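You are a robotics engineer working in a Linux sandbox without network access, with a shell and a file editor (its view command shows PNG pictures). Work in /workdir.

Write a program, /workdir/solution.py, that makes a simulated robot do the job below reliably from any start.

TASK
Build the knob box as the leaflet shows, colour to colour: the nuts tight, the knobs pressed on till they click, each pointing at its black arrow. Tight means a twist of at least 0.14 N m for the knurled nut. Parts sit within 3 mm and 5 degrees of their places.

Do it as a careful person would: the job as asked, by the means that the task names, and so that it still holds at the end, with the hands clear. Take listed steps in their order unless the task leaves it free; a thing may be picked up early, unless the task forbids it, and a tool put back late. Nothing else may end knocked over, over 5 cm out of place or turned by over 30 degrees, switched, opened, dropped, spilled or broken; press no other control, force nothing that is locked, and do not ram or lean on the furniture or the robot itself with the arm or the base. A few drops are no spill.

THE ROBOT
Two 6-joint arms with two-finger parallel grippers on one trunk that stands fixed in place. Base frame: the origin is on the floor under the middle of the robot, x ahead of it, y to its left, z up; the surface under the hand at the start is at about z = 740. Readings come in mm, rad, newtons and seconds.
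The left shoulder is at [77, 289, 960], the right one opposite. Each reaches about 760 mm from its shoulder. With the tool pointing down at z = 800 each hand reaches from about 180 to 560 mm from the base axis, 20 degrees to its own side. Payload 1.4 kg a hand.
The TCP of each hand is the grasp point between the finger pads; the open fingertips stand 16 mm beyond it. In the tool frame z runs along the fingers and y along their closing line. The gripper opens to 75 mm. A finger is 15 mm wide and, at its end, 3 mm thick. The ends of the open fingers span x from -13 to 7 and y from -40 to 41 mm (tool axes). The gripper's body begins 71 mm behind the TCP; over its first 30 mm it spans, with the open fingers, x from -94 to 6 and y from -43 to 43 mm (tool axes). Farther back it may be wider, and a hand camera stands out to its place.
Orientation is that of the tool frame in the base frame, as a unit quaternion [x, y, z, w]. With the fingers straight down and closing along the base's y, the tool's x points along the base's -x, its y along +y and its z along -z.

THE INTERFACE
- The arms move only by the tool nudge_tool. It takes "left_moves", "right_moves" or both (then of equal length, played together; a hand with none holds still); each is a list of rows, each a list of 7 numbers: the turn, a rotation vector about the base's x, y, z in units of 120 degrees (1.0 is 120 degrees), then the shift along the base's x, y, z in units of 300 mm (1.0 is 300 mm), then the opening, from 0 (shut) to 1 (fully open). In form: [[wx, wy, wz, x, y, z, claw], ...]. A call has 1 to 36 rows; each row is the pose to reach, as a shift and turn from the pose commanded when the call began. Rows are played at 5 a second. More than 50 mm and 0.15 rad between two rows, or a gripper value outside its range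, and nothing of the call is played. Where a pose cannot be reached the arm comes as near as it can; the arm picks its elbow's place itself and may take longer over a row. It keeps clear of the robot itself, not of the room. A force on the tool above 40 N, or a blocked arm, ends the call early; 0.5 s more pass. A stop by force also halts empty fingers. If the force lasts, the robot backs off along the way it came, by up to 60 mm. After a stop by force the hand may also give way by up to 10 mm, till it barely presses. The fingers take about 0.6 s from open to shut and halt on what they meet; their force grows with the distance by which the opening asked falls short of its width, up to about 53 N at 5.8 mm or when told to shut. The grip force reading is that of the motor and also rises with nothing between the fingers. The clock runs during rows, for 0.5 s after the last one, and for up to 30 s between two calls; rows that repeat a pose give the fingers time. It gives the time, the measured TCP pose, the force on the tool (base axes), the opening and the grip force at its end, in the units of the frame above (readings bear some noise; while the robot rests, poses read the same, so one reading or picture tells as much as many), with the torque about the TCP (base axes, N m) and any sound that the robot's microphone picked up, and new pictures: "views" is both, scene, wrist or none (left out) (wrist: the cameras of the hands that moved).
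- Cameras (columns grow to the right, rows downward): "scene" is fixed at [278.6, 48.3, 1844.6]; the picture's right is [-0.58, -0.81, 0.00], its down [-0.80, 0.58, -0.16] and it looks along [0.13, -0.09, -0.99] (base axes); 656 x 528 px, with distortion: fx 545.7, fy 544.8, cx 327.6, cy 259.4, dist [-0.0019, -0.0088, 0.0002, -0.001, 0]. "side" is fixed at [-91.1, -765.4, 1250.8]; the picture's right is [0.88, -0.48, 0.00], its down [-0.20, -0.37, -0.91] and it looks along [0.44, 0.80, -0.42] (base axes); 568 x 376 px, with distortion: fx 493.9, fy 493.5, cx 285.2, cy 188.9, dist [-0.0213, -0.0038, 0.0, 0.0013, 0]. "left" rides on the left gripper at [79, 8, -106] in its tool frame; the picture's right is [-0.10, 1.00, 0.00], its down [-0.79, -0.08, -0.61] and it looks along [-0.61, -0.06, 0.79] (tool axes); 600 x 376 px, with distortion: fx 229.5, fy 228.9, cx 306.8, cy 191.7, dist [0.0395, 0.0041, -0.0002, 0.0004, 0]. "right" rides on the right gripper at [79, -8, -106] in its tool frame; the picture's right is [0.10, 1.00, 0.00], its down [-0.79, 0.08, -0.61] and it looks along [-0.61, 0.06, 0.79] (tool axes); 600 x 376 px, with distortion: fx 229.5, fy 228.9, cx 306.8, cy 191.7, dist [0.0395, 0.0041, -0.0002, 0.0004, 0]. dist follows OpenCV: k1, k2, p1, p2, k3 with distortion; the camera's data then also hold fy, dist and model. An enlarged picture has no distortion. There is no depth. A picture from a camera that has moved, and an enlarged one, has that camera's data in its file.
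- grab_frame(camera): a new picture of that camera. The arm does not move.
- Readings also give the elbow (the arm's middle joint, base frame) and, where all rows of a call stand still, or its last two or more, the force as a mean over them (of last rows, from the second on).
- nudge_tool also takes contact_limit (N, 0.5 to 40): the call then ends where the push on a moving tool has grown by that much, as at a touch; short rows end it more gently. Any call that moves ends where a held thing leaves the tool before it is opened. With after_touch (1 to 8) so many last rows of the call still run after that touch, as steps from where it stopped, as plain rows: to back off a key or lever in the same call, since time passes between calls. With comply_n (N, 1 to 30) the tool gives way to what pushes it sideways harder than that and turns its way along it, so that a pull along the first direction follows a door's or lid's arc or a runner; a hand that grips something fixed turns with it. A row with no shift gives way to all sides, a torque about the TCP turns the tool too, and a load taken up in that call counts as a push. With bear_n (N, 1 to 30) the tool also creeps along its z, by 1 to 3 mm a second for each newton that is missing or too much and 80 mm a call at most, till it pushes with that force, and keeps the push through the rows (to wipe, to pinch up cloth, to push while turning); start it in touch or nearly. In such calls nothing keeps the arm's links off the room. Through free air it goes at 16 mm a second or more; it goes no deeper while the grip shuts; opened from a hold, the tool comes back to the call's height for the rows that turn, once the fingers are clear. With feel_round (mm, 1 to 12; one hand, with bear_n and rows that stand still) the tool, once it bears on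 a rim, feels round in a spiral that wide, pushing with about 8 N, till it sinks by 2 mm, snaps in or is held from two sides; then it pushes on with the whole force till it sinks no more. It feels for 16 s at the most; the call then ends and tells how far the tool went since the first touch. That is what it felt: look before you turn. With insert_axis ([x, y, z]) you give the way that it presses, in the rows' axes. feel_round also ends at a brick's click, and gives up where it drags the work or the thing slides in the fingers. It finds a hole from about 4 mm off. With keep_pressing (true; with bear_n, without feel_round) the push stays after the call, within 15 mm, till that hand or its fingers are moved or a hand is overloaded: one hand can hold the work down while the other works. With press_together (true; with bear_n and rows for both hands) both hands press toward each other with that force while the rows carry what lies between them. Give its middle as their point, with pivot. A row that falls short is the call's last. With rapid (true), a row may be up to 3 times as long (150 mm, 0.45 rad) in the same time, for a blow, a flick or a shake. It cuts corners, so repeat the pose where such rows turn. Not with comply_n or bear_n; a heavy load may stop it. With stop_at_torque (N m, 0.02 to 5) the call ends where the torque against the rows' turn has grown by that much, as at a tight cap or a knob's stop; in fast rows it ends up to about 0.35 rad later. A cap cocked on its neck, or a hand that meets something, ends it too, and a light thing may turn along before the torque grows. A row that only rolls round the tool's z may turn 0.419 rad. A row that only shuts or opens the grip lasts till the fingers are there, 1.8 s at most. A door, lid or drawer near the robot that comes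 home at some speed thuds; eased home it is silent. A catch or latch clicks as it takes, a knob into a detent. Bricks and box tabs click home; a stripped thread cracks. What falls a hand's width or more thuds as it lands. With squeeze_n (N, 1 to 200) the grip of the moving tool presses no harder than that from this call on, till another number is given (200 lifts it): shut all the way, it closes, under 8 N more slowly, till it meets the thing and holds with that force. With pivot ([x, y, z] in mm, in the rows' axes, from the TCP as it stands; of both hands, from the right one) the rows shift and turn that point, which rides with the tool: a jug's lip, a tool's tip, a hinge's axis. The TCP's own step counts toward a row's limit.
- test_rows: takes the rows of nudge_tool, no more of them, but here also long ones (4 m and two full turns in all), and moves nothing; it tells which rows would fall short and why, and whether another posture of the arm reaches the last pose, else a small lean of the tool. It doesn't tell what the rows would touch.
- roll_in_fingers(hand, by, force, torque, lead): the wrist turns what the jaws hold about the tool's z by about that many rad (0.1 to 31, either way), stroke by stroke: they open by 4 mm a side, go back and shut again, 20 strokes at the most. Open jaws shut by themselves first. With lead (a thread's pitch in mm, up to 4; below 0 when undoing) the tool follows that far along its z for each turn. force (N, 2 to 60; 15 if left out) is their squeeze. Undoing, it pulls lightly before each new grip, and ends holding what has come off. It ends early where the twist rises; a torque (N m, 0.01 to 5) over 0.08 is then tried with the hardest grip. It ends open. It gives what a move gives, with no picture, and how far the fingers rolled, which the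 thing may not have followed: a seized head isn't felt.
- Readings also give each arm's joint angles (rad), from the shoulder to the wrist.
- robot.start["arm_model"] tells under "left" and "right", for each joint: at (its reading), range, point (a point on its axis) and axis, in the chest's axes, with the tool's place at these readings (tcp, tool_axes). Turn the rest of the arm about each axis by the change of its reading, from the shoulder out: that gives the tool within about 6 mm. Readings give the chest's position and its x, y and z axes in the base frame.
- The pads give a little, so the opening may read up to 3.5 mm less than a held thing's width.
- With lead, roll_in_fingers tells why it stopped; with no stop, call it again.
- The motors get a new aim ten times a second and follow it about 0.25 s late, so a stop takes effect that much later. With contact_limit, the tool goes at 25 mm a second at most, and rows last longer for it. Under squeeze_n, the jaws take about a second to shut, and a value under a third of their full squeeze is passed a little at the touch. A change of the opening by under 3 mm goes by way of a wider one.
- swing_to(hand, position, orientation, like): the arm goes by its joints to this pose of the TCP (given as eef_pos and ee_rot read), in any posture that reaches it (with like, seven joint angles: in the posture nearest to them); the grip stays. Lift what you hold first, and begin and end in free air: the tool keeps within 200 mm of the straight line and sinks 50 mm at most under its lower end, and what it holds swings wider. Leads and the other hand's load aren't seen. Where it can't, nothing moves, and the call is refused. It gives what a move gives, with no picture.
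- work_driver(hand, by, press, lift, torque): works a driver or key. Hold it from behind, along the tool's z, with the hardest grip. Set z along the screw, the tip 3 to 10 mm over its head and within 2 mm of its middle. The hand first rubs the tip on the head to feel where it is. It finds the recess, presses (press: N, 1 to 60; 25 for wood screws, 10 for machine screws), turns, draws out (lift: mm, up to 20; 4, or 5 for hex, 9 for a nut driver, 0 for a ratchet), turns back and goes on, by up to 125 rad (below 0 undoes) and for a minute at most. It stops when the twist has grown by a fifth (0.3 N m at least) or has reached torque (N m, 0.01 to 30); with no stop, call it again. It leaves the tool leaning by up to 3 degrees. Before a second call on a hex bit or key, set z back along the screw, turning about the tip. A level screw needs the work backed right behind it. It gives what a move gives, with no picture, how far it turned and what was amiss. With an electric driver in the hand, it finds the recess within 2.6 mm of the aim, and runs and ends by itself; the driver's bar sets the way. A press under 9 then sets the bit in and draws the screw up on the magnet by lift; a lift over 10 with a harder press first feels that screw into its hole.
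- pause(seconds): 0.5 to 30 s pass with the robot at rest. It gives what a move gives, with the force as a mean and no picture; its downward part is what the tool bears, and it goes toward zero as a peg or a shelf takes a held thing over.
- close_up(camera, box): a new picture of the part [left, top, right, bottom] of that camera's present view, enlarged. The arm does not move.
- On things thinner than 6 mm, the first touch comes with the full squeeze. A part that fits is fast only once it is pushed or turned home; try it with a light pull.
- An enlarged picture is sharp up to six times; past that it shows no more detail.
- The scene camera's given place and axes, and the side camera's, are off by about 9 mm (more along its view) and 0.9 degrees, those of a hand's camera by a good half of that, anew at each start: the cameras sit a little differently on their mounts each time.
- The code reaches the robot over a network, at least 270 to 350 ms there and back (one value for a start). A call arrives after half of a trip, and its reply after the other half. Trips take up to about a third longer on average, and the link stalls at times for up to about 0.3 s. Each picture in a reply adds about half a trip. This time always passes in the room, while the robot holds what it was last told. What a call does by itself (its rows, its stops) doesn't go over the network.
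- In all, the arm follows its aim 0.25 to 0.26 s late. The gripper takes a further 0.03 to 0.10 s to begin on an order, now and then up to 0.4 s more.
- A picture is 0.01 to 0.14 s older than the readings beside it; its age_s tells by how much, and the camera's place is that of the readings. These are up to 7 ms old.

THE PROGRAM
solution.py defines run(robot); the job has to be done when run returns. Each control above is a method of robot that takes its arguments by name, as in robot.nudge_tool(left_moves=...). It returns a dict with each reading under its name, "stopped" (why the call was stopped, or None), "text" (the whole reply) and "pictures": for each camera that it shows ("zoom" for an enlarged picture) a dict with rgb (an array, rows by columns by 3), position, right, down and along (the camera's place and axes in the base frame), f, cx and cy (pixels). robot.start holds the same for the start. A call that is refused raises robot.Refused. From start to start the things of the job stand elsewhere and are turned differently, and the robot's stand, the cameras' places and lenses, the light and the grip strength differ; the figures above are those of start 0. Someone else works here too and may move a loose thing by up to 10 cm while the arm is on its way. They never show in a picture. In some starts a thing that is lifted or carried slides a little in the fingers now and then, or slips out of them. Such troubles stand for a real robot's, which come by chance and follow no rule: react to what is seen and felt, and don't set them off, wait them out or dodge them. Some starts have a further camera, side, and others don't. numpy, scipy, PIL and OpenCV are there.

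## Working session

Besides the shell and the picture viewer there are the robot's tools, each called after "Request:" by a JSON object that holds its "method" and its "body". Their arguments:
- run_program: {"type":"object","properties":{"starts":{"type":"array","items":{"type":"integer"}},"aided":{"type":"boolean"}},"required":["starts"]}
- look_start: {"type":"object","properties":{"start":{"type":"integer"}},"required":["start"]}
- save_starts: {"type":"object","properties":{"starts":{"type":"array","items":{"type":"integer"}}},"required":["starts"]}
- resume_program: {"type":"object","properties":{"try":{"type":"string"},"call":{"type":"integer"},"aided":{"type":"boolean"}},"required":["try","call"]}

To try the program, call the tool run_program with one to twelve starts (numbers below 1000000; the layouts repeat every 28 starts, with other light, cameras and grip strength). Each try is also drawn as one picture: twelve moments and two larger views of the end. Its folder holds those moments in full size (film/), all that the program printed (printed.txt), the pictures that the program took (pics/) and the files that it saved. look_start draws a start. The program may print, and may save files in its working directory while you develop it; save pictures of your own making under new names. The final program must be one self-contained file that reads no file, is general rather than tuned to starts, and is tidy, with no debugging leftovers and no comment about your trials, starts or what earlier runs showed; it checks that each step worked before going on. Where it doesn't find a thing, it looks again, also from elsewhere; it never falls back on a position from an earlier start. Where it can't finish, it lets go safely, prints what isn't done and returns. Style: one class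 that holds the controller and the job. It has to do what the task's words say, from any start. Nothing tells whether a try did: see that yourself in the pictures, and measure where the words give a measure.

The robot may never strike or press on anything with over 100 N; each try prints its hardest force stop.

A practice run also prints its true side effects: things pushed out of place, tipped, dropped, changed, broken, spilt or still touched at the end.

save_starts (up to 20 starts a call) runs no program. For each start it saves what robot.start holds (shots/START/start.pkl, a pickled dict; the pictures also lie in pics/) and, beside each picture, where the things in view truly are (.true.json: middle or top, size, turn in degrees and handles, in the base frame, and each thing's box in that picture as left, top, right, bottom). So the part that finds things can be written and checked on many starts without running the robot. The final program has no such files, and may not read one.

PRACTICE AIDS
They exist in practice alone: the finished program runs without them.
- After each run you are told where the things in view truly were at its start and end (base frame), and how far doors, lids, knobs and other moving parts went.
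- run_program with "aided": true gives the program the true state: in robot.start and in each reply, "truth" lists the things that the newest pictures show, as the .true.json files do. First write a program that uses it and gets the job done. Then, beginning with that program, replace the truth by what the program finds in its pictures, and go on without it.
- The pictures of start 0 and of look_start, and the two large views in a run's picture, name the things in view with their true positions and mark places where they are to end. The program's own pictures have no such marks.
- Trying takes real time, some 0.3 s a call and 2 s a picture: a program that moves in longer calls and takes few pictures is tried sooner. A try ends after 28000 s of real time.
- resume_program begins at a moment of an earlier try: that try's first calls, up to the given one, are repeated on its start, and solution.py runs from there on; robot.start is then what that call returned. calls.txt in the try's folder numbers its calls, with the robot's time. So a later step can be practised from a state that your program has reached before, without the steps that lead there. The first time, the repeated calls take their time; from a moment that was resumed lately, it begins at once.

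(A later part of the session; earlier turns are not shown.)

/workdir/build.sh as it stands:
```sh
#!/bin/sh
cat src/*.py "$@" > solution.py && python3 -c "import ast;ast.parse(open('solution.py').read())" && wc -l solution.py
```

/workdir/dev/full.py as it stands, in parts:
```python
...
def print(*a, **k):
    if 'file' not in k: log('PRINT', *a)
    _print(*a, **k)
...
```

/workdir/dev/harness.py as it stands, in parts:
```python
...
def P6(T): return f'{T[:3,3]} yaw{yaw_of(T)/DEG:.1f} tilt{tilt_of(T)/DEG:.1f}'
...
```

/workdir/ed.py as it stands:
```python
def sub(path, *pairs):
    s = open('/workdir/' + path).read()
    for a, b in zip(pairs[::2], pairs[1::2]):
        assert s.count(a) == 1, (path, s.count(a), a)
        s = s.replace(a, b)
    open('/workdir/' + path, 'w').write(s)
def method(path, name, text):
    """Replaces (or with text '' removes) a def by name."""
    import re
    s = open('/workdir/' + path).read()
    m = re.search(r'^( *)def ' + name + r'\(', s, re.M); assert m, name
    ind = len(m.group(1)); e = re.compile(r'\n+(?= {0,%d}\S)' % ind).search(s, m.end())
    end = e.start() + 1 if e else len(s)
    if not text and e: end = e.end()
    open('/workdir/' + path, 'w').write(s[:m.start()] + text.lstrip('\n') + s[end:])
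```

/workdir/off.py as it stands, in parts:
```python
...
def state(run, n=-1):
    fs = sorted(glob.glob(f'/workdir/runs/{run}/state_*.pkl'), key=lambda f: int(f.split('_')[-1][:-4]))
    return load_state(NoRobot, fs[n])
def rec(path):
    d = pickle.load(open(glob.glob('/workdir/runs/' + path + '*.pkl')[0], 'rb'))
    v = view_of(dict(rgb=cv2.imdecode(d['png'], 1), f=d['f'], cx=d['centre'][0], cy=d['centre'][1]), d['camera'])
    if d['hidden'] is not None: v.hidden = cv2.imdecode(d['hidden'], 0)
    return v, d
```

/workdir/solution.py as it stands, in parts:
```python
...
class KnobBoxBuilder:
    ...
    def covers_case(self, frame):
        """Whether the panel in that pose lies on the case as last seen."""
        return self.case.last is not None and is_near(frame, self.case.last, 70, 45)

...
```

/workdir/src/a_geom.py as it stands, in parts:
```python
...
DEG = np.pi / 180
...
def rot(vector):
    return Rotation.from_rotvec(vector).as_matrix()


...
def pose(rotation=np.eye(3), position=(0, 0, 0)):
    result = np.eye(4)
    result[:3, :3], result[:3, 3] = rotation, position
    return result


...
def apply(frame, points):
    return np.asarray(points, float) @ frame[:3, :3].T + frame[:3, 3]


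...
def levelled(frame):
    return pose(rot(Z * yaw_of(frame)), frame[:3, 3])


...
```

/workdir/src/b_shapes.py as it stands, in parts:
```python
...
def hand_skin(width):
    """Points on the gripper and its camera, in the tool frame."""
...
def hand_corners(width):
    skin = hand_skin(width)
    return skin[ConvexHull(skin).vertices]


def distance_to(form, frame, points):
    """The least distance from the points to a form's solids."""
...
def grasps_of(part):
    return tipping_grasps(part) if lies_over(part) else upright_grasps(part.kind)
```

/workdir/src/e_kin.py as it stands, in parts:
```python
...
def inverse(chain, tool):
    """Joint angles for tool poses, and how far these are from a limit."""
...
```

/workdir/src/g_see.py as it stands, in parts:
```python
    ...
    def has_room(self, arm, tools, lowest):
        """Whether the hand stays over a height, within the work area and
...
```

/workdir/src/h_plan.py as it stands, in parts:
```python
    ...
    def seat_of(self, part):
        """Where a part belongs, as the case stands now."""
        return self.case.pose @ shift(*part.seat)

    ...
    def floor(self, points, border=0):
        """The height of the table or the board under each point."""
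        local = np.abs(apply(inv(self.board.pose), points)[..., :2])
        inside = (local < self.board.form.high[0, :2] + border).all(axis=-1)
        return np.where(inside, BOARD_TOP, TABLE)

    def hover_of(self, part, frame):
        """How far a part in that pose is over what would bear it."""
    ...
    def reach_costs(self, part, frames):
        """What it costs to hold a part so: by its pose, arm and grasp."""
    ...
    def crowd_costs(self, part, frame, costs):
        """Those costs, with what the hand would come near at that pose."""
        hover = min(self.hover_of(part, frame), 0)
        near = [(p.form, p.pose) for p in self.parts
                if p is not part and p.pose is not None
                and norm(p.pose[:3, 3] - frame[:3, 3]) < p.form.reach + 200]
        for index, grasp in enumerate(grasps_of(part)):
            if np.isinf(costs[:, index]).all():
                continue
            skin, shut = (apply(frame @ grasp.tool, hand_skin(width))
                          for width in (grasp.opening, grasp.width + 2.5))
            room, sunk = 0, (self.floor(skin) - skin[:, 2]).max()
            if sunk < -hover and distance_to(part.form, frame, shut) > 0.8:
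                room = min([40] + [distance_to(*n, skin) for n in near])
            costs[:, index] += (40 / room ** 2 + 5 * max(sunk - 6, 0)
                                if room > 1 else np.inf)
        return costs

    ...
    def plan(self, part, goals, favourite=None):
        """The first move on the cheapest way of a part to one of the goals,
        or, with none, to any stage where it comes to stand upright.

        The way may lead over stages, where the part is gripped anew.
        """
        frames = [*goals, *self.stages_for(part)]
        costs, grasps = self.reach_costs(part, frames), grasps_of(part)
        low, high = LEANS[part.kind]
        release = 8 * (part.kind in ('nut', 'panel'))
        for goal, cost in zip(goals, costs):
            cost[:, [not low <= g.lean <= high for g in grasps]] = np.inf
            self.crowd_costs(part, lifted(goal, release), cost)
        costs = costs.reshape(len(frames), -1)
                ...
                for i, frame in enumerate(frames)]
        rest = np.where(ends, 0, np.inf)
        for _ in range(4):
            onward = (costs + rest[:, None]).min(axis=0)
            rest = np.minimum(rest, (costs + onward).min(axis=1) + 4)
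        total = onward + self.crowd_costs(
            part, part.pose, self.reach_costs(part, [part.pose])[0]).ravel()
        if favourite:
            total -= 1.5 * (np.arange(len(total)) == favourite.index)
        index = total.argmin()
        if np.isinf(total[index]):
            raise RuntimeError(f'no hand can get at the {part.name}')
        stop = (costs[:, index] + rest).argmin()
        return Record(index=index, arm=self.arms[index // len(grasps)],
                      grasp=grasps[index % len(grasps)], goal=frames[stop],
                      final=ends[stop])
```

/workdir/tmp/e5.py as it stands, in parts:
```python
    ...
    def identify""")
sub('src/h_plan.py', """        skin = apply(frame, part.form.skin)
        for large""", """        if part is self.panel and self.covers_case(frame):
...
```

```bash
cd /workdir && grep -n "DROPPED" -B6 -A40 runs/036_start115/log.txt | cut -c1-260 | head -70; ls runs/036_start115/pics | tail -5; ls runs/036_start115/film; grep -n "def grasps_of" -B32 -A50 solution.py
```

```text
173-[218 426]   plan panel right lean 27 w 58 final True [335.4 -27.3 766.6] yaw-90.3 tilt0.0
174-[223 434]   settle [-1.7 -0.5 -0.5 -0.3  0.3  0.4]
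175-[224 436]   grip right (0, 200) 57.0 F [-2.1 -0.7  0.1]
176-[224 436]  watch left 
177-[225 439]   travel left [314.1 194.5 926. ] miss [ 3.1 -0.7  4.  -0.3 -0.6  0.2]
178-[226 439]  find 0226_115 case s0.77 m0.96 n1497 t0.42 d [ -4.    5.4 -10.3   0.4   0.7   0.2] [331.4 -21.9 733.4] yaw-90.1 tilt0.8 0.9s
179:[228 446]   DROPPED panel row 14 of 16 [342.5, -40.5, 826.9]
180-[229 447]   ERR travel dropped
181-[229 447] PRINT Mishap: dropped
182-[229 447] withdraw 
183-[230 450]  travel left [210. 330. 960.] miss [-1.6 -0.2 -1.7 -0.3  0.4  0.2]
184-[232 455]  travel right [ 210. -330.  960.] miss [-0.7 -0.3 -0.7  0.   0.4 -0.1]
185-[232 455] survey 
186-[243 455] SURVEY case 332 -22 y-90 t0; panel 331 -32 y-90 t43; red nut 446 210 y0 t3; yellow nut 514 -351 y0 t0; green nut 522 296 y-0 t1; blue nut 461 -324 y0 t1; red knob 519 -287 y-121 t1; yellow knob 308 -181 y-133 t2; green knob 393 -213 y95 t26; blue
187-[243 455] CHECK 11 calls ok panel [335.0, -34.0, 783.0] t43; ok green knob [394.0, -214.0, 753.0] t27
188-[243 455] site_case 
189-[243 455] relocate panel
190-[243 455]  pick panel 
191-[243 455]    ERR plan no hand can get at the panel
192-[243 455] PRINT Mishap: no hand can get at the panel
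193-[243 455] withdraw 
194-[243 455] survey 
195-[254 455] SURVEY case 332 -22 y-90 t0; panel 331 -32 y-90 t43; red nut 446 210 y0 t3; yellow nut 514 -351 y-0 t0; green nut 522 296 y-0 t0; blue nut 461 -324 y-0 t1; red knob 519 -287 y-120 t1; yellow knob 308 -181 y-133 t1; green knob 393 -212 y95 t26; bl
196-[254 455] CHECK 11 calls ok panel [335.0, -34.0, 783.0] t43; ok green knob [394.0, -214.0, 753.0] t27
197-[254 455] site_case 
198-[254 455] relocate panel
199-[254 455]  pick panel 
200-[254 455]    ERR plan no hand can get at the panel
201-[254 455] PRINT Mishap: no hand can get at the panel
202-[254 455] withdraw 
203-[254 455] survey 
204-[265 455] SURVEY case 332 -22 y-90 t0; panel 331 -32 y-90 t43; red nut 514 -351 y0 t0; yellow nut 447 210 y-0 t8; green nut 522 296 y0 t1; blue nut 461 -324 y-0 t1; red knob 519 -287 y-121 t1; yellow knob 308 -181 y-133 t2; green knob 393 -213 y95 t27; blu
205-[265 455] CHECK 11 calls ok panel [335.0, -34.0, 783.0] t43; ok green knob [394.0, -214.0, 753.0] t27
206-[265 455] site_case 
207-[265 455] relocate panel
208-[265 455]  pick panel 
209-[265 455]    ERR plan no hand can get at the panel
210-[265 455] PRINT Mishap: no hand can get at the panel
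211-[265 455] withdraw 
212-[265 455] survey 
213-[276 455] SURVEY case 332 -22 y-90 t0; panel 331 -32 y-90 t43; red nut 446 210 y0 t1; yellow nut 514 -351 y0 t1; green nut 522 296 y-0 t1; blue nut 461 -324 y0 t1; red knob 519 -287 y-120 t1; yellow knob 308 -181 y-133 t2; green knob 393 -213 y95 t26; blue
214-[276 455] CHECK 11 calls ok panel [335.0, -34.0, 783.0] t43; ok green knob [394.0, -214.0, 753.0] t27
215-[276 455] site_case 
216-[276 455] relocate panel
217-[276 455]  pick panel 
218-[276 455]    ERR plan no hand can get at the panel
219-[276 455] PRINT Mishap: no hand can get at the panel
324_zoom.png
325_zoom.json
325_zoom.png
326_zoom.json
326_zoom.png
00_0s.png
01_23s.png
02_48s.png
03_87s.png
04_115s.png
05_139s.png
06_184s.png
07_233s.png
08_293s.png
09_366s.png
10_430s.png
11_519s.png
364-    return grasps
365-
366-
367-def tipping_grasps(part):
368-    """Grasps across a round part that lies over, closing on a level line."""
369-    azimuth = np.arctan2(part.pose[2, 1], part.pose[2, 0])
370-    upward, across, _ = (part.form.skin @ rot(Z * azimuth)).T
371-    low, high = np.sort(across[upward > -5])[[0, -1]]
372-    # Width, its middle, height on the part's axis, cost and touch.
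373-    holds = [(round(high - low), (low + high) / 2, part.form.high[0, 2] / 2, 6, 0)]
374-    if part.kind == 'pot':
375-        holds.append((9, 0, 30, 0, 1))
376-    return [grasp_of(turn(Z * azimuth) @ shift(0, middle, height) @ turn(Z * flip)
377-                     @ pose(DOWN) @ turn(-Y * lean * DEG)
378-                     @ shift(x, 0, depth - TIP), width, lean, cost + 5 - depth, touch)
379-            for width, middle, height, cost, touch in holds
380-            for flip in (0, np.pi) for lean in range(0, 360, 10)
381-            for x, depth in ((0, 5), (0, 3), (3, 2), (-3, 2))]
382-
383-
384-def is_small(part):
385-    return part.form.reach < 50
386-
387-
388-def missing(parts):
389-    return [part for part in parts if part.pose is None]
390-
391-
392-def lies_over(part):
393-    return is_small(part) and tilt_of(part.pose) > 45 * DEG
394-
395-
396:def grasps_of(part):
397-    return tipping_grasps(part) if lies_over(part) else upright_grasps(part.kind)
398-
399-
400-# ------------------------------------------------------------ shape fitting
401-
402-def view_of(picture, camera):
403-    """A picture as the fitting needs it; camera is its pose."""
404-    logs = np.log(picture['rgb'].astype(np.float32) + 16)
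405-    shade = logs.mean(axis=2, keepdims=True)
406-    return Record(rgb=picture['rgb'], camera=camera, f=picture['f'],
407-                  centre=np.array([picture['cx'], picture['cy']]),
408-                  size=np.array(logs.shape[1::-1]), hidden=None,
409-                  tones=1.6 * logs - 0.6 * shade, slopes={}, paints={})
410-
411-
412-def project(view, points):
413-    local = apply(inv(view.camera), points)
414-    depth = np.maximum(local[..., 2:], 1)
415-    return local[..., :2] / depth * view.f + view.centre
416-
417-
418-def rays(view, pixels):
419-    flat = (np.asarray(pixels, float) - view.centre) / view.f
420-    return unit(flat @ view.camera[:3, :2].T + view.camera[:3, 2])
421-
422-
423-def at_height(view, pixels, z):
424-    """The points of that height which the pixels show."""
425-    eye, way = view.camera[:3, 3], rays(view, pixels)
426-    return eye + way * (z - eye[2]) / np.minimum(way[..., 2:], -1e-3)
427-
428-
429-def sample(image, pixels):
430-    grid = pixels.astype(np.float32).reshape(len(pixels), -1, 2)
431-    found = cv2.remap(image, grid, None, cv2.INTER_LINEAR)
432-    return found.reshape(pixels.shape[:-1] + image.shape[2:])
433-
434-
435-def first_hits(form, eye, points):
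436-    """Per ray from eye (0) to a point (1), where it enters each solid."""
437-    way = points - eye
438-    way = np.where(np.abs(way) < 1e-9, 1e-9, way)
439-    enter, leave = -np.inf, np.inf
440-    for k in range(3):
441-        a = (form.low[:, k] + 0.12 - eye[k]) / way[:, k:k + 1]
442-        b = (form.high[:, k] - 0.12 - eye[k]) / way[:, k:k + 1]
443-        enter = np.maximum(enter, np.minimum(a, b))
444-        leave = np.minimum(leave, np.maximum(a, b))
445-    ray, solid = np.nonzero((enter < leave) & (form.radius > 0))
446-    way, start = way[ray, :2], eye[:2] - form.centres[solid]
```

View /workdir/runs/036_start115/film.png

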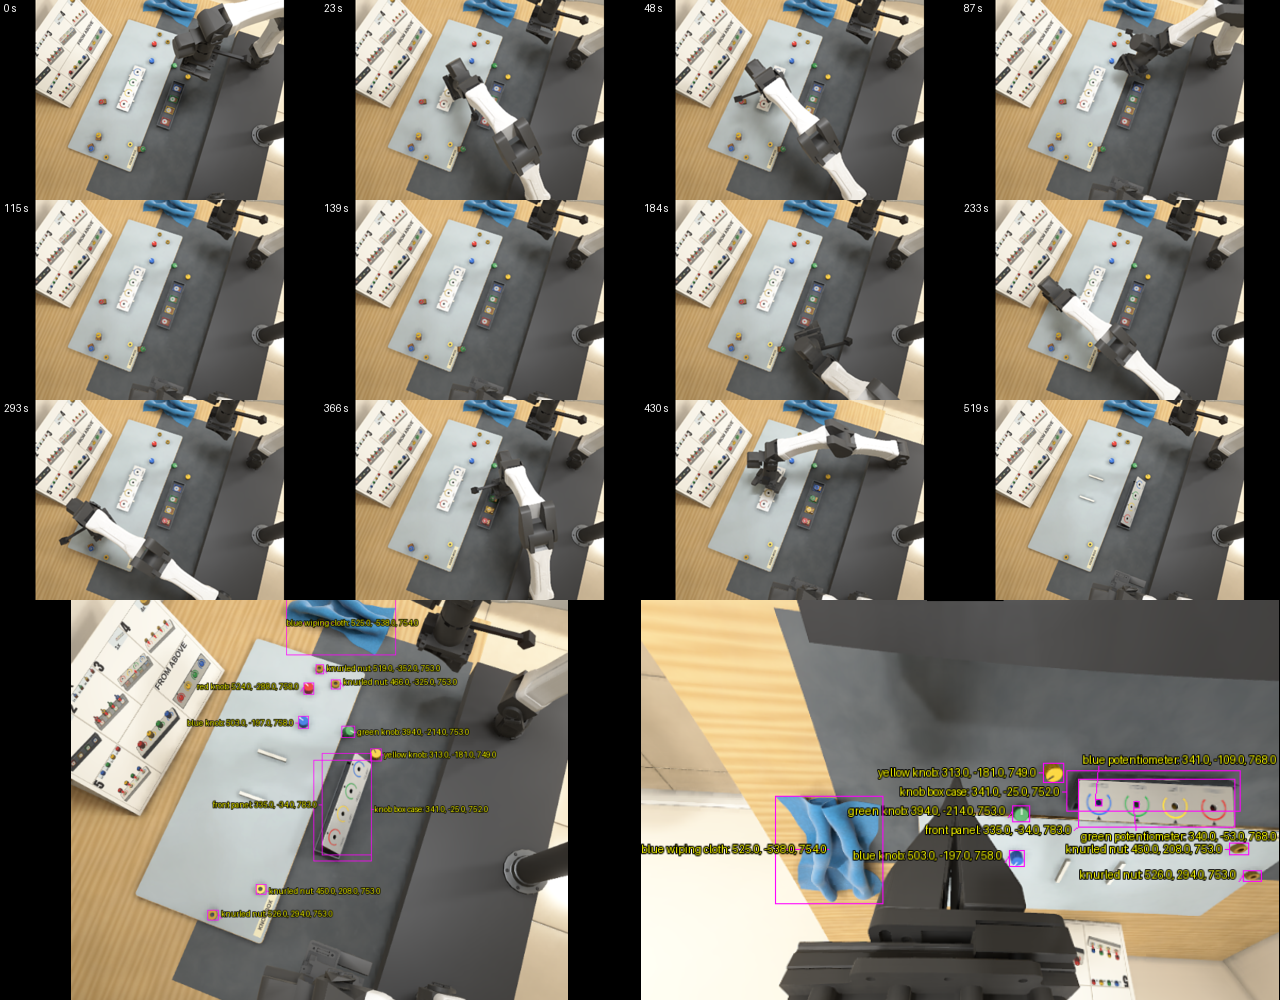

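```bash
cd /workdir && sed -n 318,365p solution.py && grep -n "def has_room" -A22 solution.py && cat off.py | head -30 && ls runs/036_start115/*.pkl && for s in 113 114 118 120 122 123 124; do grep -A8 DROPPED runs/036_start$s/log.txt | grep -E "DROPPED|SURVEY" | cut -c1-90; done; grep -n "looks different" -B32 runs/036_start120/log.txt | head -60 | cut -c1-200
```

```text
                    norm(out[..., :2], axis=-1))
    return min(np.hypot(side, out[..., 2]).min(), 40.0)


def grasp_of(tool, width, lean, cost, touch, spare=16):
    """A way to hold a part: the tool's pose in the part's own frame. With
    touch, the fingertips feel their way down from so many mm higher."""
    return Record(tool=tool, width=width, opening=min(width + spare, OPEN),
                  lean=lean, cost=cost, touch=touch)


def leaning(lean, corner):
    """The pose of a tool that leans about a point on its fingertips."""
    return pose(DOWN) @ turn(-Y * lean * DEG) @ shift(-corner, 0, -TIP)


def hole_grasps():
    """Grasps with a corner of each finger in the panel's two middle holes."""
    return [grasp_of(shift(0, 3, 4) @ turn(Z * azimuth * DEG)
                     @ leaning(lean, 5.7 * np.sign(lean)), 48, lean,
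                     12 - lean / 5, 3, spare=5.25)
            for azimuth in (90, 270) for lean in (45, 35, 25, -25)]


@cache
def upright_grasps(kind):
    everyway = [(a, 0) for a in range(0, 360, 10)]
    leans = (0, 10, 20, 27, 34, 40, 45, 50, -10, -20, -30)
    # Width, height of the fingertips, touch, cost, side tilts, (azimuth, x).
    families = {
        'pot': [(9, 16, 4.5, 0, [0], everyway)],
        'nut': [(21, 2, 0.5, 0, [0], everyway)],
        'knob': [(24, 5, 0, 0, [0], everyway)],
        'case': [(60, 8, 0, 0, [0], product((0, 180), (0, -25, 25))),
                 (30, 10.5, 1, 4, [0], [(90, 0), (270, 0)])],
        'panel': [(58, -4.5, 0, 0, [0, -3, 3], product(
            (0, 180), (0, -14, 14, -42, 42, -56, 56, -70, 70)))]}
    grasps = hole_grasps() if kind == 'panel' else []
    for width, height, touch, cost, tilts, places in families[kind]:
        for (azimuth, x), lean, tilt in product(places, leans, tilts):
            corner = np.clip(lean / 20, -1, 1) * (3 if width < 30 else 6)
            rise = (6 - abs(corner)) * abs(np.sin(lean * DEG))
            tool = (shift(x, 0, height + rise) @ turn(Z * azimuth * DEG)
                    @ turn(X * tilt * DEG) @ leaning(lean, corner))
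            grasps.append(grasp_of(tool, width, lean, cost + (lean / 25) ** 2
                                   + (x / 45) ** 2 + abs(tilt) / 2, touch))
    return grasps

1259:    def has_room(self, arm, tools, lowest):
1260-        """Whether the hand stays over a height, within the work area and
1261-        clear of the robot's stand."""
1262-        points = np.vstack([hand_corners(40), WRIST_BALL])
1263-        x, y, z = np.moveaxis(tools[..., :3, :3] @ points.T
1264-                              + tools[..., :3, 3:], -2, 0)
1265-        stand = np.hypot(np.maximum(x - STAND[0], 0), np.maximum(z - STAND[1], 0))
1266-        middle = self.board.pose[:3, 3]
1267-        return ((z.min(axis=-1) > lowest) & (stand[..., -1] > 78)
1268-                & ((stand > 14) & (x > 80) & (x < middle[0] + 190)
1269-                   & (y * arm.side > -260)
1270-                   & (np.abs(y - middle[1]) < 530)).all(axis=-1))
1271-
1272-    def sight_fingers(self, arm):
1273-        form = fingers_form(arm.width)
1274-        view = self.shoot(arm, apply(arm.tool, form.edges[:, :3]), 4)
1275-        view.hidden = None
1276-        guesses = [pose(position=depth * view.camera[:3, 2]) @ arm.tool
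1277-                   for depth in (0, -5, 5, -10, 10)]
1278-        found = find(view, form, guesses, 12, slack=(5, 0.004))
1279-        if found.score > 0.7:
1280-            self.add_sighting(arm, None, found)
1281-        return found.score > 0.7
import sys, os, glob, pickle
os.makedirs('/workdir/tmp/off', exist_ok=True); os.chdir('/workdir/tmp/off')
exec(compile(''.join(open(f).read() for f in sorted(glob.glob('/workdir/src/*.py')) + ['/workdir/dev/harness.py']), 'all.py', 'exec'))
class NoRobot:
    class Refused(Exception): pass
    start = {}
def state(run, n=-1):
    fs = sorted(glob.glob(f'/workdir/runs/{run}/state_*.pkl'), key=lambda f: int(f.split('_')[-1][:-4]))
    return load_state(NoRobot, fs[n])
def rec(path):
    d = pickle.load(open(glob.glob('/workdir/runs/' + path + '*.pkl')[0], 'rb'))
    v = view_of(dict(rgb=cv2.imdecode(d['png'], 1), f=d['f'], cx=d['centre'][0], cy=d['centre'][1]), d['camera'])
    if d['hidden'] is not None: v.hidden = cv2.imdecode(d['hidden'], 0)
    return v, d
runs/036_start115/state_10.pkl
runs/036_start115/state_130.pkl
runs/036_start115/state_155.pkl
runs/036_start115/state_184.pkl
runs/036_start115/state_215.pkl
runs/036_start115/state_39.pkl
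runs/036_start115/state_69.pkl
runs/036_start115/state_87.pkl
[270 512]   DROPPED panel row 7 of 15 [367.4, 3.1, 832.2]
[285 521] SURVEY case 339 0 y-90 t0; panel 484 31 y-90 t12; red nut 477 -262 y-0 t1; yello
[243 468]   DROPPED panel row 13 of 18 [331.9, 1.8, 822.1]
[259 477] SURVEY case 341 -1 y-91 t0; panel 401 -4 y-91 t1; red nut 449 -153 y88 t89; yell
[283 597]   DROPPED panel row 5 of 17 [487.6, 21.6, 841.6]
[298 606] SURVEY case 341 1 y-89 t0; panel 564 7 y-89 t0; red nut 458 263 y0 t9; yellow nu
[369 714]   DROPPED panel row 5 of 17 [487.7, -39.8, 837.0]
[386 723] SURVEY case 346 -0 y-90 t1; panel 571 -32 y-91 t0; red nut 478 261 y-0 t1; yello
[232 448]   DROPPED panel row 8 of 16 [349.8, -9.2, 835.5]
[249 457] SURVEY case 345 -3 y-90 t1; panel 482 -7 y-90 t6; red nut 521 -370 y0 t1; yellow
[268 534]   DROPPED panel row 13 of 18 [332.5, 75.2, 827.6]
[285 543] SURVEY case 342 -1 y-90 t1; panel 390 -10 y-90 t28; red nut 473 302 y-120 t7; ye
[263 502]   DROPPED panel row 8 of 16 [354.3, 9.3, 835.3]
[280 512] SURVEY case 341 4 y-90 t1; panel 484 -10 y-90 t7; red nut 411 -230 y0 t1; yellow
215-[309 578]  pick panel 
216-[309 578]   plan panel right lean 45 w 48 final False [572.4 -38.4 757. ] yaw-89.9 tilt0.0
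217-[310 584]   travel left [210. 330. 960.] miss [-1.2  0.1 -1.1 -0.4  0.   0. ]
218-[311 588]   travel right [592.1 -38.2 820.3] miss [ 2.4  3.4  2.3  0.2 -0.2  0.3]
219-[312 588]   find 0312_247 panel s0.92 m0.94 n540 t0.33 d [-1.2 -1.3  0.  -0.6 -0.3 -0.5] [594.1 -39.4 757. ] yaw-90.3 tilt0.4 0.6s
220-[312 588]   plan panel right lean 45 w 48 final False [572.4 -38.4 757. ] yaw-89.9 tilt0.0
221-[318 598]   lower [-0.3 -0.1  4.4] (-2.0 0.0 z-1.2 F1) (-1.7 -0.4 z-4.1 F1) (-0.4 0.4 z-5.0 F1) (2.3 2.9 z-3.2 F1) (2.5 2.5 z-3.5 F6) rot [-0.2  0.9  0.1]
222-[320 602]   grip right (0, 200) 44.7 F [ 1.8  1.4 -0.5]
223-[320 602]  put_down right 
224-[321 605]   travel right [570.2 -38.2 795.7] miss [ 0.5 -0.8 -2.5 -0.3  0.2  0.3]
225-[328 613]   lower [-0.2 -0.   6.4] (0.1 -0.5 z3.3 F-1) (-0.6 -1.1 z0.6 F0) (-1.0 -1.0 z-0.6 F2) (0.1 1.0 z-0.7 F3) (3.5 2.2 z-0.7 F2) (4.1 1.3 z-0.6 F7) rot [-0.2  0.7 -0.1]
226-[330 615]   grip right (53.25,) 52.8 F [-0.2 -0.   0.1]
227-[331 617]  pick panel 
228-[331 617]   plan panel right lean 40 w 58 final True [344.5  -2.1 765.1] yaw-90.5 tilt0.0
229-[333 624]   travel right [571.7 -85.1 812.4] miss [-0.7 -0.  -1.4 -0.   0.2  0.2]
230-[334 624]   find 0334_248 panel s0.90 m0.93 n487 t0.38 d [ 5.7  1.  -2.  -0.  -0.1  0.5] [578.  -37.4 755. ] yaw-89.5 tilt0.1 0.5s
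231-[334 624]   plan panel left lean 45 w 58 final True [344.5  -2.1 765.1] yaw-90.5 tilt0.0
232-[335 631]   travel right [ 210. -330.  960.] miss [ 1.1  1.  -0.5  0.3  0.5 -0. ]
233-[336 636]   travel left [576.8  10.6 810. ] miss [-0.8 -1.5 -2.5 -0.1  0.2 -0.2]
234-[337 636]   find 0337_249 panel s0.88 m0.88 n488 t0.38 d [-1.2 -1.5 -1.3  0.3 -0.3 -0.4] [576.9 -38.9 753.7] yaw-89.9 tilt0.4 0.4s
235-[337 636]   plan panel right lean 40 w 58 final True [344.5  -2.1 765.1] yaw-90.5 tilt0.0
236-[338 642]   travel left [210. 330. 960.] miss [ 2.   1.  -0.5 -0.1  0.3  0.1]
237-[339 647]   travel right [576.2 -85.6 809.2] miss [-0.3 -1.6  0.2  0.1  0.1 -0.1]
238-[340 647]   find 0340_250 panel s0.91 m0.90 n490 t0.37 d [ 1.5  2.3  1.5  0.  -0.2  0.4] [578.4 -36.6 755.3] yaw-89.5 tilt0.2 0.5s
239-[340 647]   plan panel left lean 45 w 58 final True [344.5  -2.1 765.1] yaw-90.5 tilt0.0
240-[341 654]   travel right [ 210. -330.  960.] miss [ 2.4 -0.7  0.8  0.3  0.4 -0. ]
241-[342 659]   travel left [577.2  11.4 810.2] miss [-0.3 -2.8  0.7 -0.2  0.2 -0. ]
242-[343 659]   find 0343_251 panel s0.88 m0.88 n498 t0.38 d [-1.3 -2.6 -0.9  0.2 -0.5 -0.4] [577.1 -39.3 754.3] yaw-89.9 tilt0.5 0.5s
243-[343 659]   plan panel right lean 40 w 58 final True [344.5  -2.1 765.1] yaw-90.5 tilt0.0
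244-[344 666]   travel left [210. 330. 960.] miss [-0.8 -1.4 -1.1 -0.1  0.  -0. ]
245-[345 670]   travel right [576.4 -86.  809.8] miss [-1.1  0.4 -2.6  0.1  0.2  0.2]
246-[346 670]   find 0346_252 panel s0.91 m0.91 n488 t0.36 d [ 1.   2.2  0.9  0.  -0.1  0.2] [578.1 -37.  755.2] yaw-89.6 tilt0.1 0.5s
247:[346 670]   ERR pick the panel looks different each time
248:[346 670] PRINT Mishap: the panel looks different each time
```

```bash
cd /workdir && export OMP_NUM_THREADS=1 OPENBLAS_NUM_THREADS=1 && cat > tmp/p115.py <<'E'
exec(open('/workdir/off.py').read())
b=state('036_start115')
print(P6(b.case.pose))
p=b.panel
for cx in (b.case.pose[0,3],331.5,337,340):
    b.case.pose[0,3]=cx;b.case.last=b.case.pose
    p.pose=pose(rot(-Y*43*DEG)@rot(-Z*90*DEG),(331,-32,782))
    g=grasps_of(p)
    c=b.reach_costs(p,[p.pose])[0]
    print(cx,'reach',np.isfinite(c).sum(),c[:,:8])
    c=b.crowd_costs(p,p.pose,c)
    print('crowd',np.isfinite(c).sum(),c[:,:8])
    print([round(distance_to(b.case.form,b.case.pose,apply(p.pose@x.tool,hand_skin(x.opening))),1) for x in g[:8]])
    try:
        m=b.plan(p,[]);print(m.arm.name,m.grasp.lean,m.grasp.width)
    except RuntimeError as e: print(e)
b=state('036_start120',-2)
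p=b.panel;g=grasps_of(p)
for xyz,yaw in (((578.1,-37,755.2),-89.6),((577.1,-39.3,754.3),-89.9),((572.4,-38.4,757),-89.9)):
    p.pose=pose(rot(Z*yaw*DEG),xyz)
    c=b.reach_costs(p,[p.pose])[0];r=c.copy();c=b.crowd_costs(p,p.pose,c)
    for a in (0,1):
        i=np.argsort(c[a,8:])[:3]+8
        print(xyz,a,[(int(k),g[k].lean,round(r[a,k],1),round(c[a,k],1),round(float(inverse(b.arms[a].chain,p.pose@g[k].tool)[1]),2)) for k in i])
    m=b.plan(p,[b.seat_of(p)]);print(m.arm.name,m.index%len(g),m.grasp.lean)
E
python3 tmp/p115.py
```

```text
[335.4 -27.3 743.6] yaw-90.3 tilt0.0
335.37600657382353 reach 582 [[ inf  inf  inf 18.1  inf  inf  inf  inf]
 [ inf  inf  inf 18.   inf  inf  inf  inf]]
crowd 2 [[ inf  inf  inf 20.5  inf  inf  inf  inf]
 [ inf  inf  inf 20.4  inf  inf  inf  inf]]
[np.float64(5.5), np.float64(4.7), np.float64(3.8), np.float64(4.1), np.float64(5.2), np.float64(5.3), np.float64(5.3), np.float64(3.8)]
no hand can get at the panel
331.5 reach 582 [[ inf  inf  inf 18.1  inf  inf  inf  inf]
 [ inf  inf  inf 18.   inf  inf  inf  inf]]
crowd 0 [[inf inf inf inf inf inf inf inf]
 [inf inf inf inf inf inf inf inf]]
[np.float64(2.2), np.float64(1.9), np.float64(1.3), np.float64(1.0), np.float64(1.8), np.float64(2.0), np.float64(2.0), np.float64(1.6)]
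no hand can get at the panel
337 reach 582 [[ inf  inf  inf 18.1  inf  inf  inf  inf]
 [ inf  inf  inf 18.   inf  inf  inf  inf]]
crowd 154 [[ inf  inf  inf 19.6  inf  inf  inf  inf]
 [ inf  inf  inf 19.5  inf  inf  inf  inf]]
[np.float64(7.0), np.float64(6.1), np.float64(5.2), np.float64(5.2), np.float64(6.7), np.float64(6.8), np.float64(6.8), np.float64(5.2)]
left 20 58
340 reach 582 [[ inf  inf  inf 18.1  inf  inf  inf  inf]
 [ inf  inf  inf 18.   inf  inf  inf  inf]]
crowd 568 [[ inf  inf  inf 18.8  inf  inf  inf  inf]
 [ inf  inf  inf 18.7  inf  inf  inf  inf]]
[np.float64(9.8), np.float64(8.9), np.float64(8.0), np.float64(7.7), np.float64(9.5), np.float64(9.6), np.float64(9.7), np.float64(7.9)]
right 27 58
(578.1, -37, 755.2) 0 [(193, 45, np.float64(9.7), np.float64(9.8), 0.23), (64, 50, np.float64(9.7), np.float64(9.8), 0.19), (127, 45, np.float64(9.8), np.float64(9.8), 0.19)]
(578.1, -37, 755.2) 1 [(456, 45, np.float64(9.2), np.float64(9.8), 0.22), (519, 40, np.float64(9.9), np.float64(10.0), 0.19), (522, 45, np.float64(9.7), np.float64(10.2), 0.24)]
right 519 40
(577.1, -39.3, 754.3) 0 [(193, 45, np.float64(9.8), np.float64(9.8), 0.22), (130, 50, np.float64(9.8), np.float64(9.9), 0.26), (64, 50, np.float64(9.9), np.float64(9.9), 0.18)]
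(577.1, -39.3, 754.3) 1 [(453, 40, np.float64(9.0), np.float64(9.2), 0.2), (519, 40, np.float64(9.1), np.float64(9.2), 0.22), (235, -20, np.float64(8.8), np.float64(9.3), 0.17)]
right 453 40
(572.4, -38.4, 757) 0 [(128, 50, np.float64(9.0), np.float64(9.0), 0.2), (127, 45, np.float64(9.0), np.float64(9.1), 0.23), (64, 50, np.float64(9.2), np.float64(9.3), 0.23)]
(572.4, -38.4, 757) 1 [(169, -20, np.float64(7.5), np.float64(7.9), 0.19), (235, -20, np.float64(7.6), np.float64(8.0), 0.22), (453, 40, np.float64(8.1), np.float64(8.2), 0.24)]
right 453 40
```

```bash
cd /workdir && export OMP_NUM_THREADS=1 OPENBLAS_NUM_THREADS=1 && cat > tmp/p120.py <<'E'
exec(open('/workdir/off.py').read())
b=state('036_start120',-2)
p=b.panel;g=grasps_of(p)
p.pose=pose(rot(Z*-89.9*DEG),(572.4,-38.4,757))
m=b.plan(p,[b.seat_of(p)])
for n in ('0334_248','0337_249','0340_250','0343_251'):
    v,d=rec('036_start120/ov/'+n);p.pose=levelled(d['pose'])
    c=b.reach_costs(p,[p.pose])[0];r=c.copy();c=b.crowd_costs(p,p.pose,c)
    t=p.pose@m.grasp.tool
    print(m.arm.name,m.index%len(g),m.grasp.lean,'now',r.ravel()[m.index],c.ravel()[m.index],inverse(m.arm.chain,t)[1],b.has_room(m.arm,t,0))
    for k in np.arange(len(g)):
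        pass
    print(' y range',apply(t,hand_corners(40))[:,1].min(),apply(t,hand_corners(40))[:,1].max(), 'sunk',(b.floor(apply(t,hand_skin(74)))-apply(t,hand_skin(74))[:,2]).max(),b.hover_of(p,p.pose))
    m=b.plan(p,[b.seat_of(p)],m)
    print('  ->',m.arm.name,m.index%len(g),c.ravel()[m.index])
E
python3 tmp/p120.py
```

```text
right 453 40 now inf inf 0.16667187096972022 True
 y range -240.47690764756615 -41.01845053625183 sunk 0.5353036305273235 -1.9523325720581397
  -> left 127 9.641927598823473
left 127 45 now 9.722155059650992 9.747155059650993 0.18986723352772364 True
 y range -25.315955806696493 166.8339093778854 sunk 1.8359551056074679 -3.252984047138284
  -> right 453 9.161328222988203
right 453 40 now inf inf 0.16185470457853954 True
 y range -239.7053707009395 -40.26512350196999 sunk 0.32148757821710205 -1.738516519748032
  -> left 127 9.70399611863614
left 127 45 now 9.858222549903097 9.883222549903097 0.18637909817694723 True
 y range -25.662358791816864 166.4807913994098 sunk 1.2377808694863006 -2.6548098110171168
  -> right 453 9.249781408018828
```

```bash
cd /workdir && export OMP_NUM_THREADS=1 OPENBLAS_NUM_THREADS=1 && python3 - <<'E'
from ed import sub
sub('src/h_plan.py','''        for index, grasp in enumerate(grasps_of(part)):
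            if np.isinf(costs[:, index]).all():
''','''        # A case under a loose panel is known too roughly to bar any grasp.
        least = 2 * (frame is self.panel.pose and self.covers_case(frame))
        for index, grasp in enumerate(grasps_of(part)):
            if np.isinf(costs[:, index]).all():
''','''                room = min([40] + [distance_to(*n, skin) for n in near])
''','''                room = min([40] + [max(distance_to(*n, skin), least) for n in near])
''','''        The way may lead over stages, where the part is gripped anew.
''','''        The way may lead over stages, where the part is gripped anew. The
        favourite, the move planned before, has a lead that grows each time.
''','''            total -= 1.5 * (np.arange(len(total)) == favourite.index)
''','''            total -= favourite.lead * (np.arange(len(total)) == favourite.index)
''','''                      final=ends[stop])''','''                      final=ends[stop],
                      lead=2 * favourite.lead if favourite else 1.5)''')
E
python3 tmp/p115.py | grep -vE "^\[|^ \[|^\(" ; python3 tmp/p120.py | grep -v range; ./build.sh; awk 'length>88' solution.py | head; grep -n "#" solution.py | grep -v -- "-----" | cut -c1-130
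```

```text
335.37600657382353 reach 582 [[ inf  inf  inf 18.1  inf  inf  inf  inf]
crowd 570 [[ inf  inf  inf 20.5  inf  inf  inf  inf]
right 27 58
331.5 reach 582 [[ inf  inf  inf 18.1  inf  inf  inf  inf]
crowd 570 [[ inf  inf  inf 28.1  inf  inf  inf  inf]
right 27 58
337 reach 582 [[ inf  inf  inf 18.1  inf  inf  inf  inf]
crowd 570 [[ inf  inf  inf 19.6  inf  inf  inf  inf]
right 27 58
340 reach 582 [[ inf  inf  inf 18.1  inf  inf  inf  inf]
crowd 570 [[ inf  inf  inf 18.8  inf  inf  inf  inf]
right 27 58
right 519 40
right 453 40
right 453 40
right 453 40 now inf inf 0.16667187096972022 True
  -> left 127 9.641927598823473
left 127 45 now 9.722155059650992 9.747155059650993 0.18986723352772364 True
  -> left 127 9.747155059650993
left 127 45 now 9.678996118636139 9.70399611863614 0.1934877892458677 True
  -> left 127 9.70399611863614
left 127 45 now 9.858222549903097 9.883222549903097 0.18637909817694723 True
  -> left 127 9.883222549903097
2048 solution.py
119:# Where on the board the panel lies ready, on two rails.
123:# Height of each kind's underside in the finished box, over the case's foot.
125:# How far the hand may lean (degrees) when it puts each kind in its place.
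128:# Heights over its place at which each kind first meets the box, and down to
129:# which the hand can simply lower it.
132:# The weights (N) under which an arm sags.
134:# How high over its place a nut rests on the start of its thread.
138:# The twist (N m) that has to be read on a nut: the 0.14 that are asked for,
139:# with the wrist's friction and the reading's noise on top.
346:    # Width, height of the fingertips, touch, cost, side tilts, (azimuth, x).
372:    # Width, its middle, height on the part's axis, cost and touch.
572:# Per paint: its hue, how far the hue may stray (degrees), least saturation.
576:# The merit of a fit that needs no second opinion.
578:# What a view of a small part has to show round it.
748:# The plan is a picture of the work area from straight above.
824:# Per joint: how far it trails its command, and the play behind its encoder.
913:# Here both hands can work on the box from straight above.
915:# The front top edge of the robot's stand (x, z), and the middle of the ball
916:# round the gripper that the robot keeps clear of it.
1254:        # However the hand rolls, its camera has to pass the robot's trunk.
1392:            # The marks in the empty pockets pass for nuts and knobs.
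1403:            # From straight above, a pot's top passes for a nut or a knob.
1547:        # A case under a loose panel is known too roughly to bar any grasp.
1859:            # It hides the case, but only on the shafts can it lie so low.
```

```bash
cd /workdir && CAP=3000 DROPS="'panel'," ./mk "mount panel"
```

```text
2237 solution.py
```

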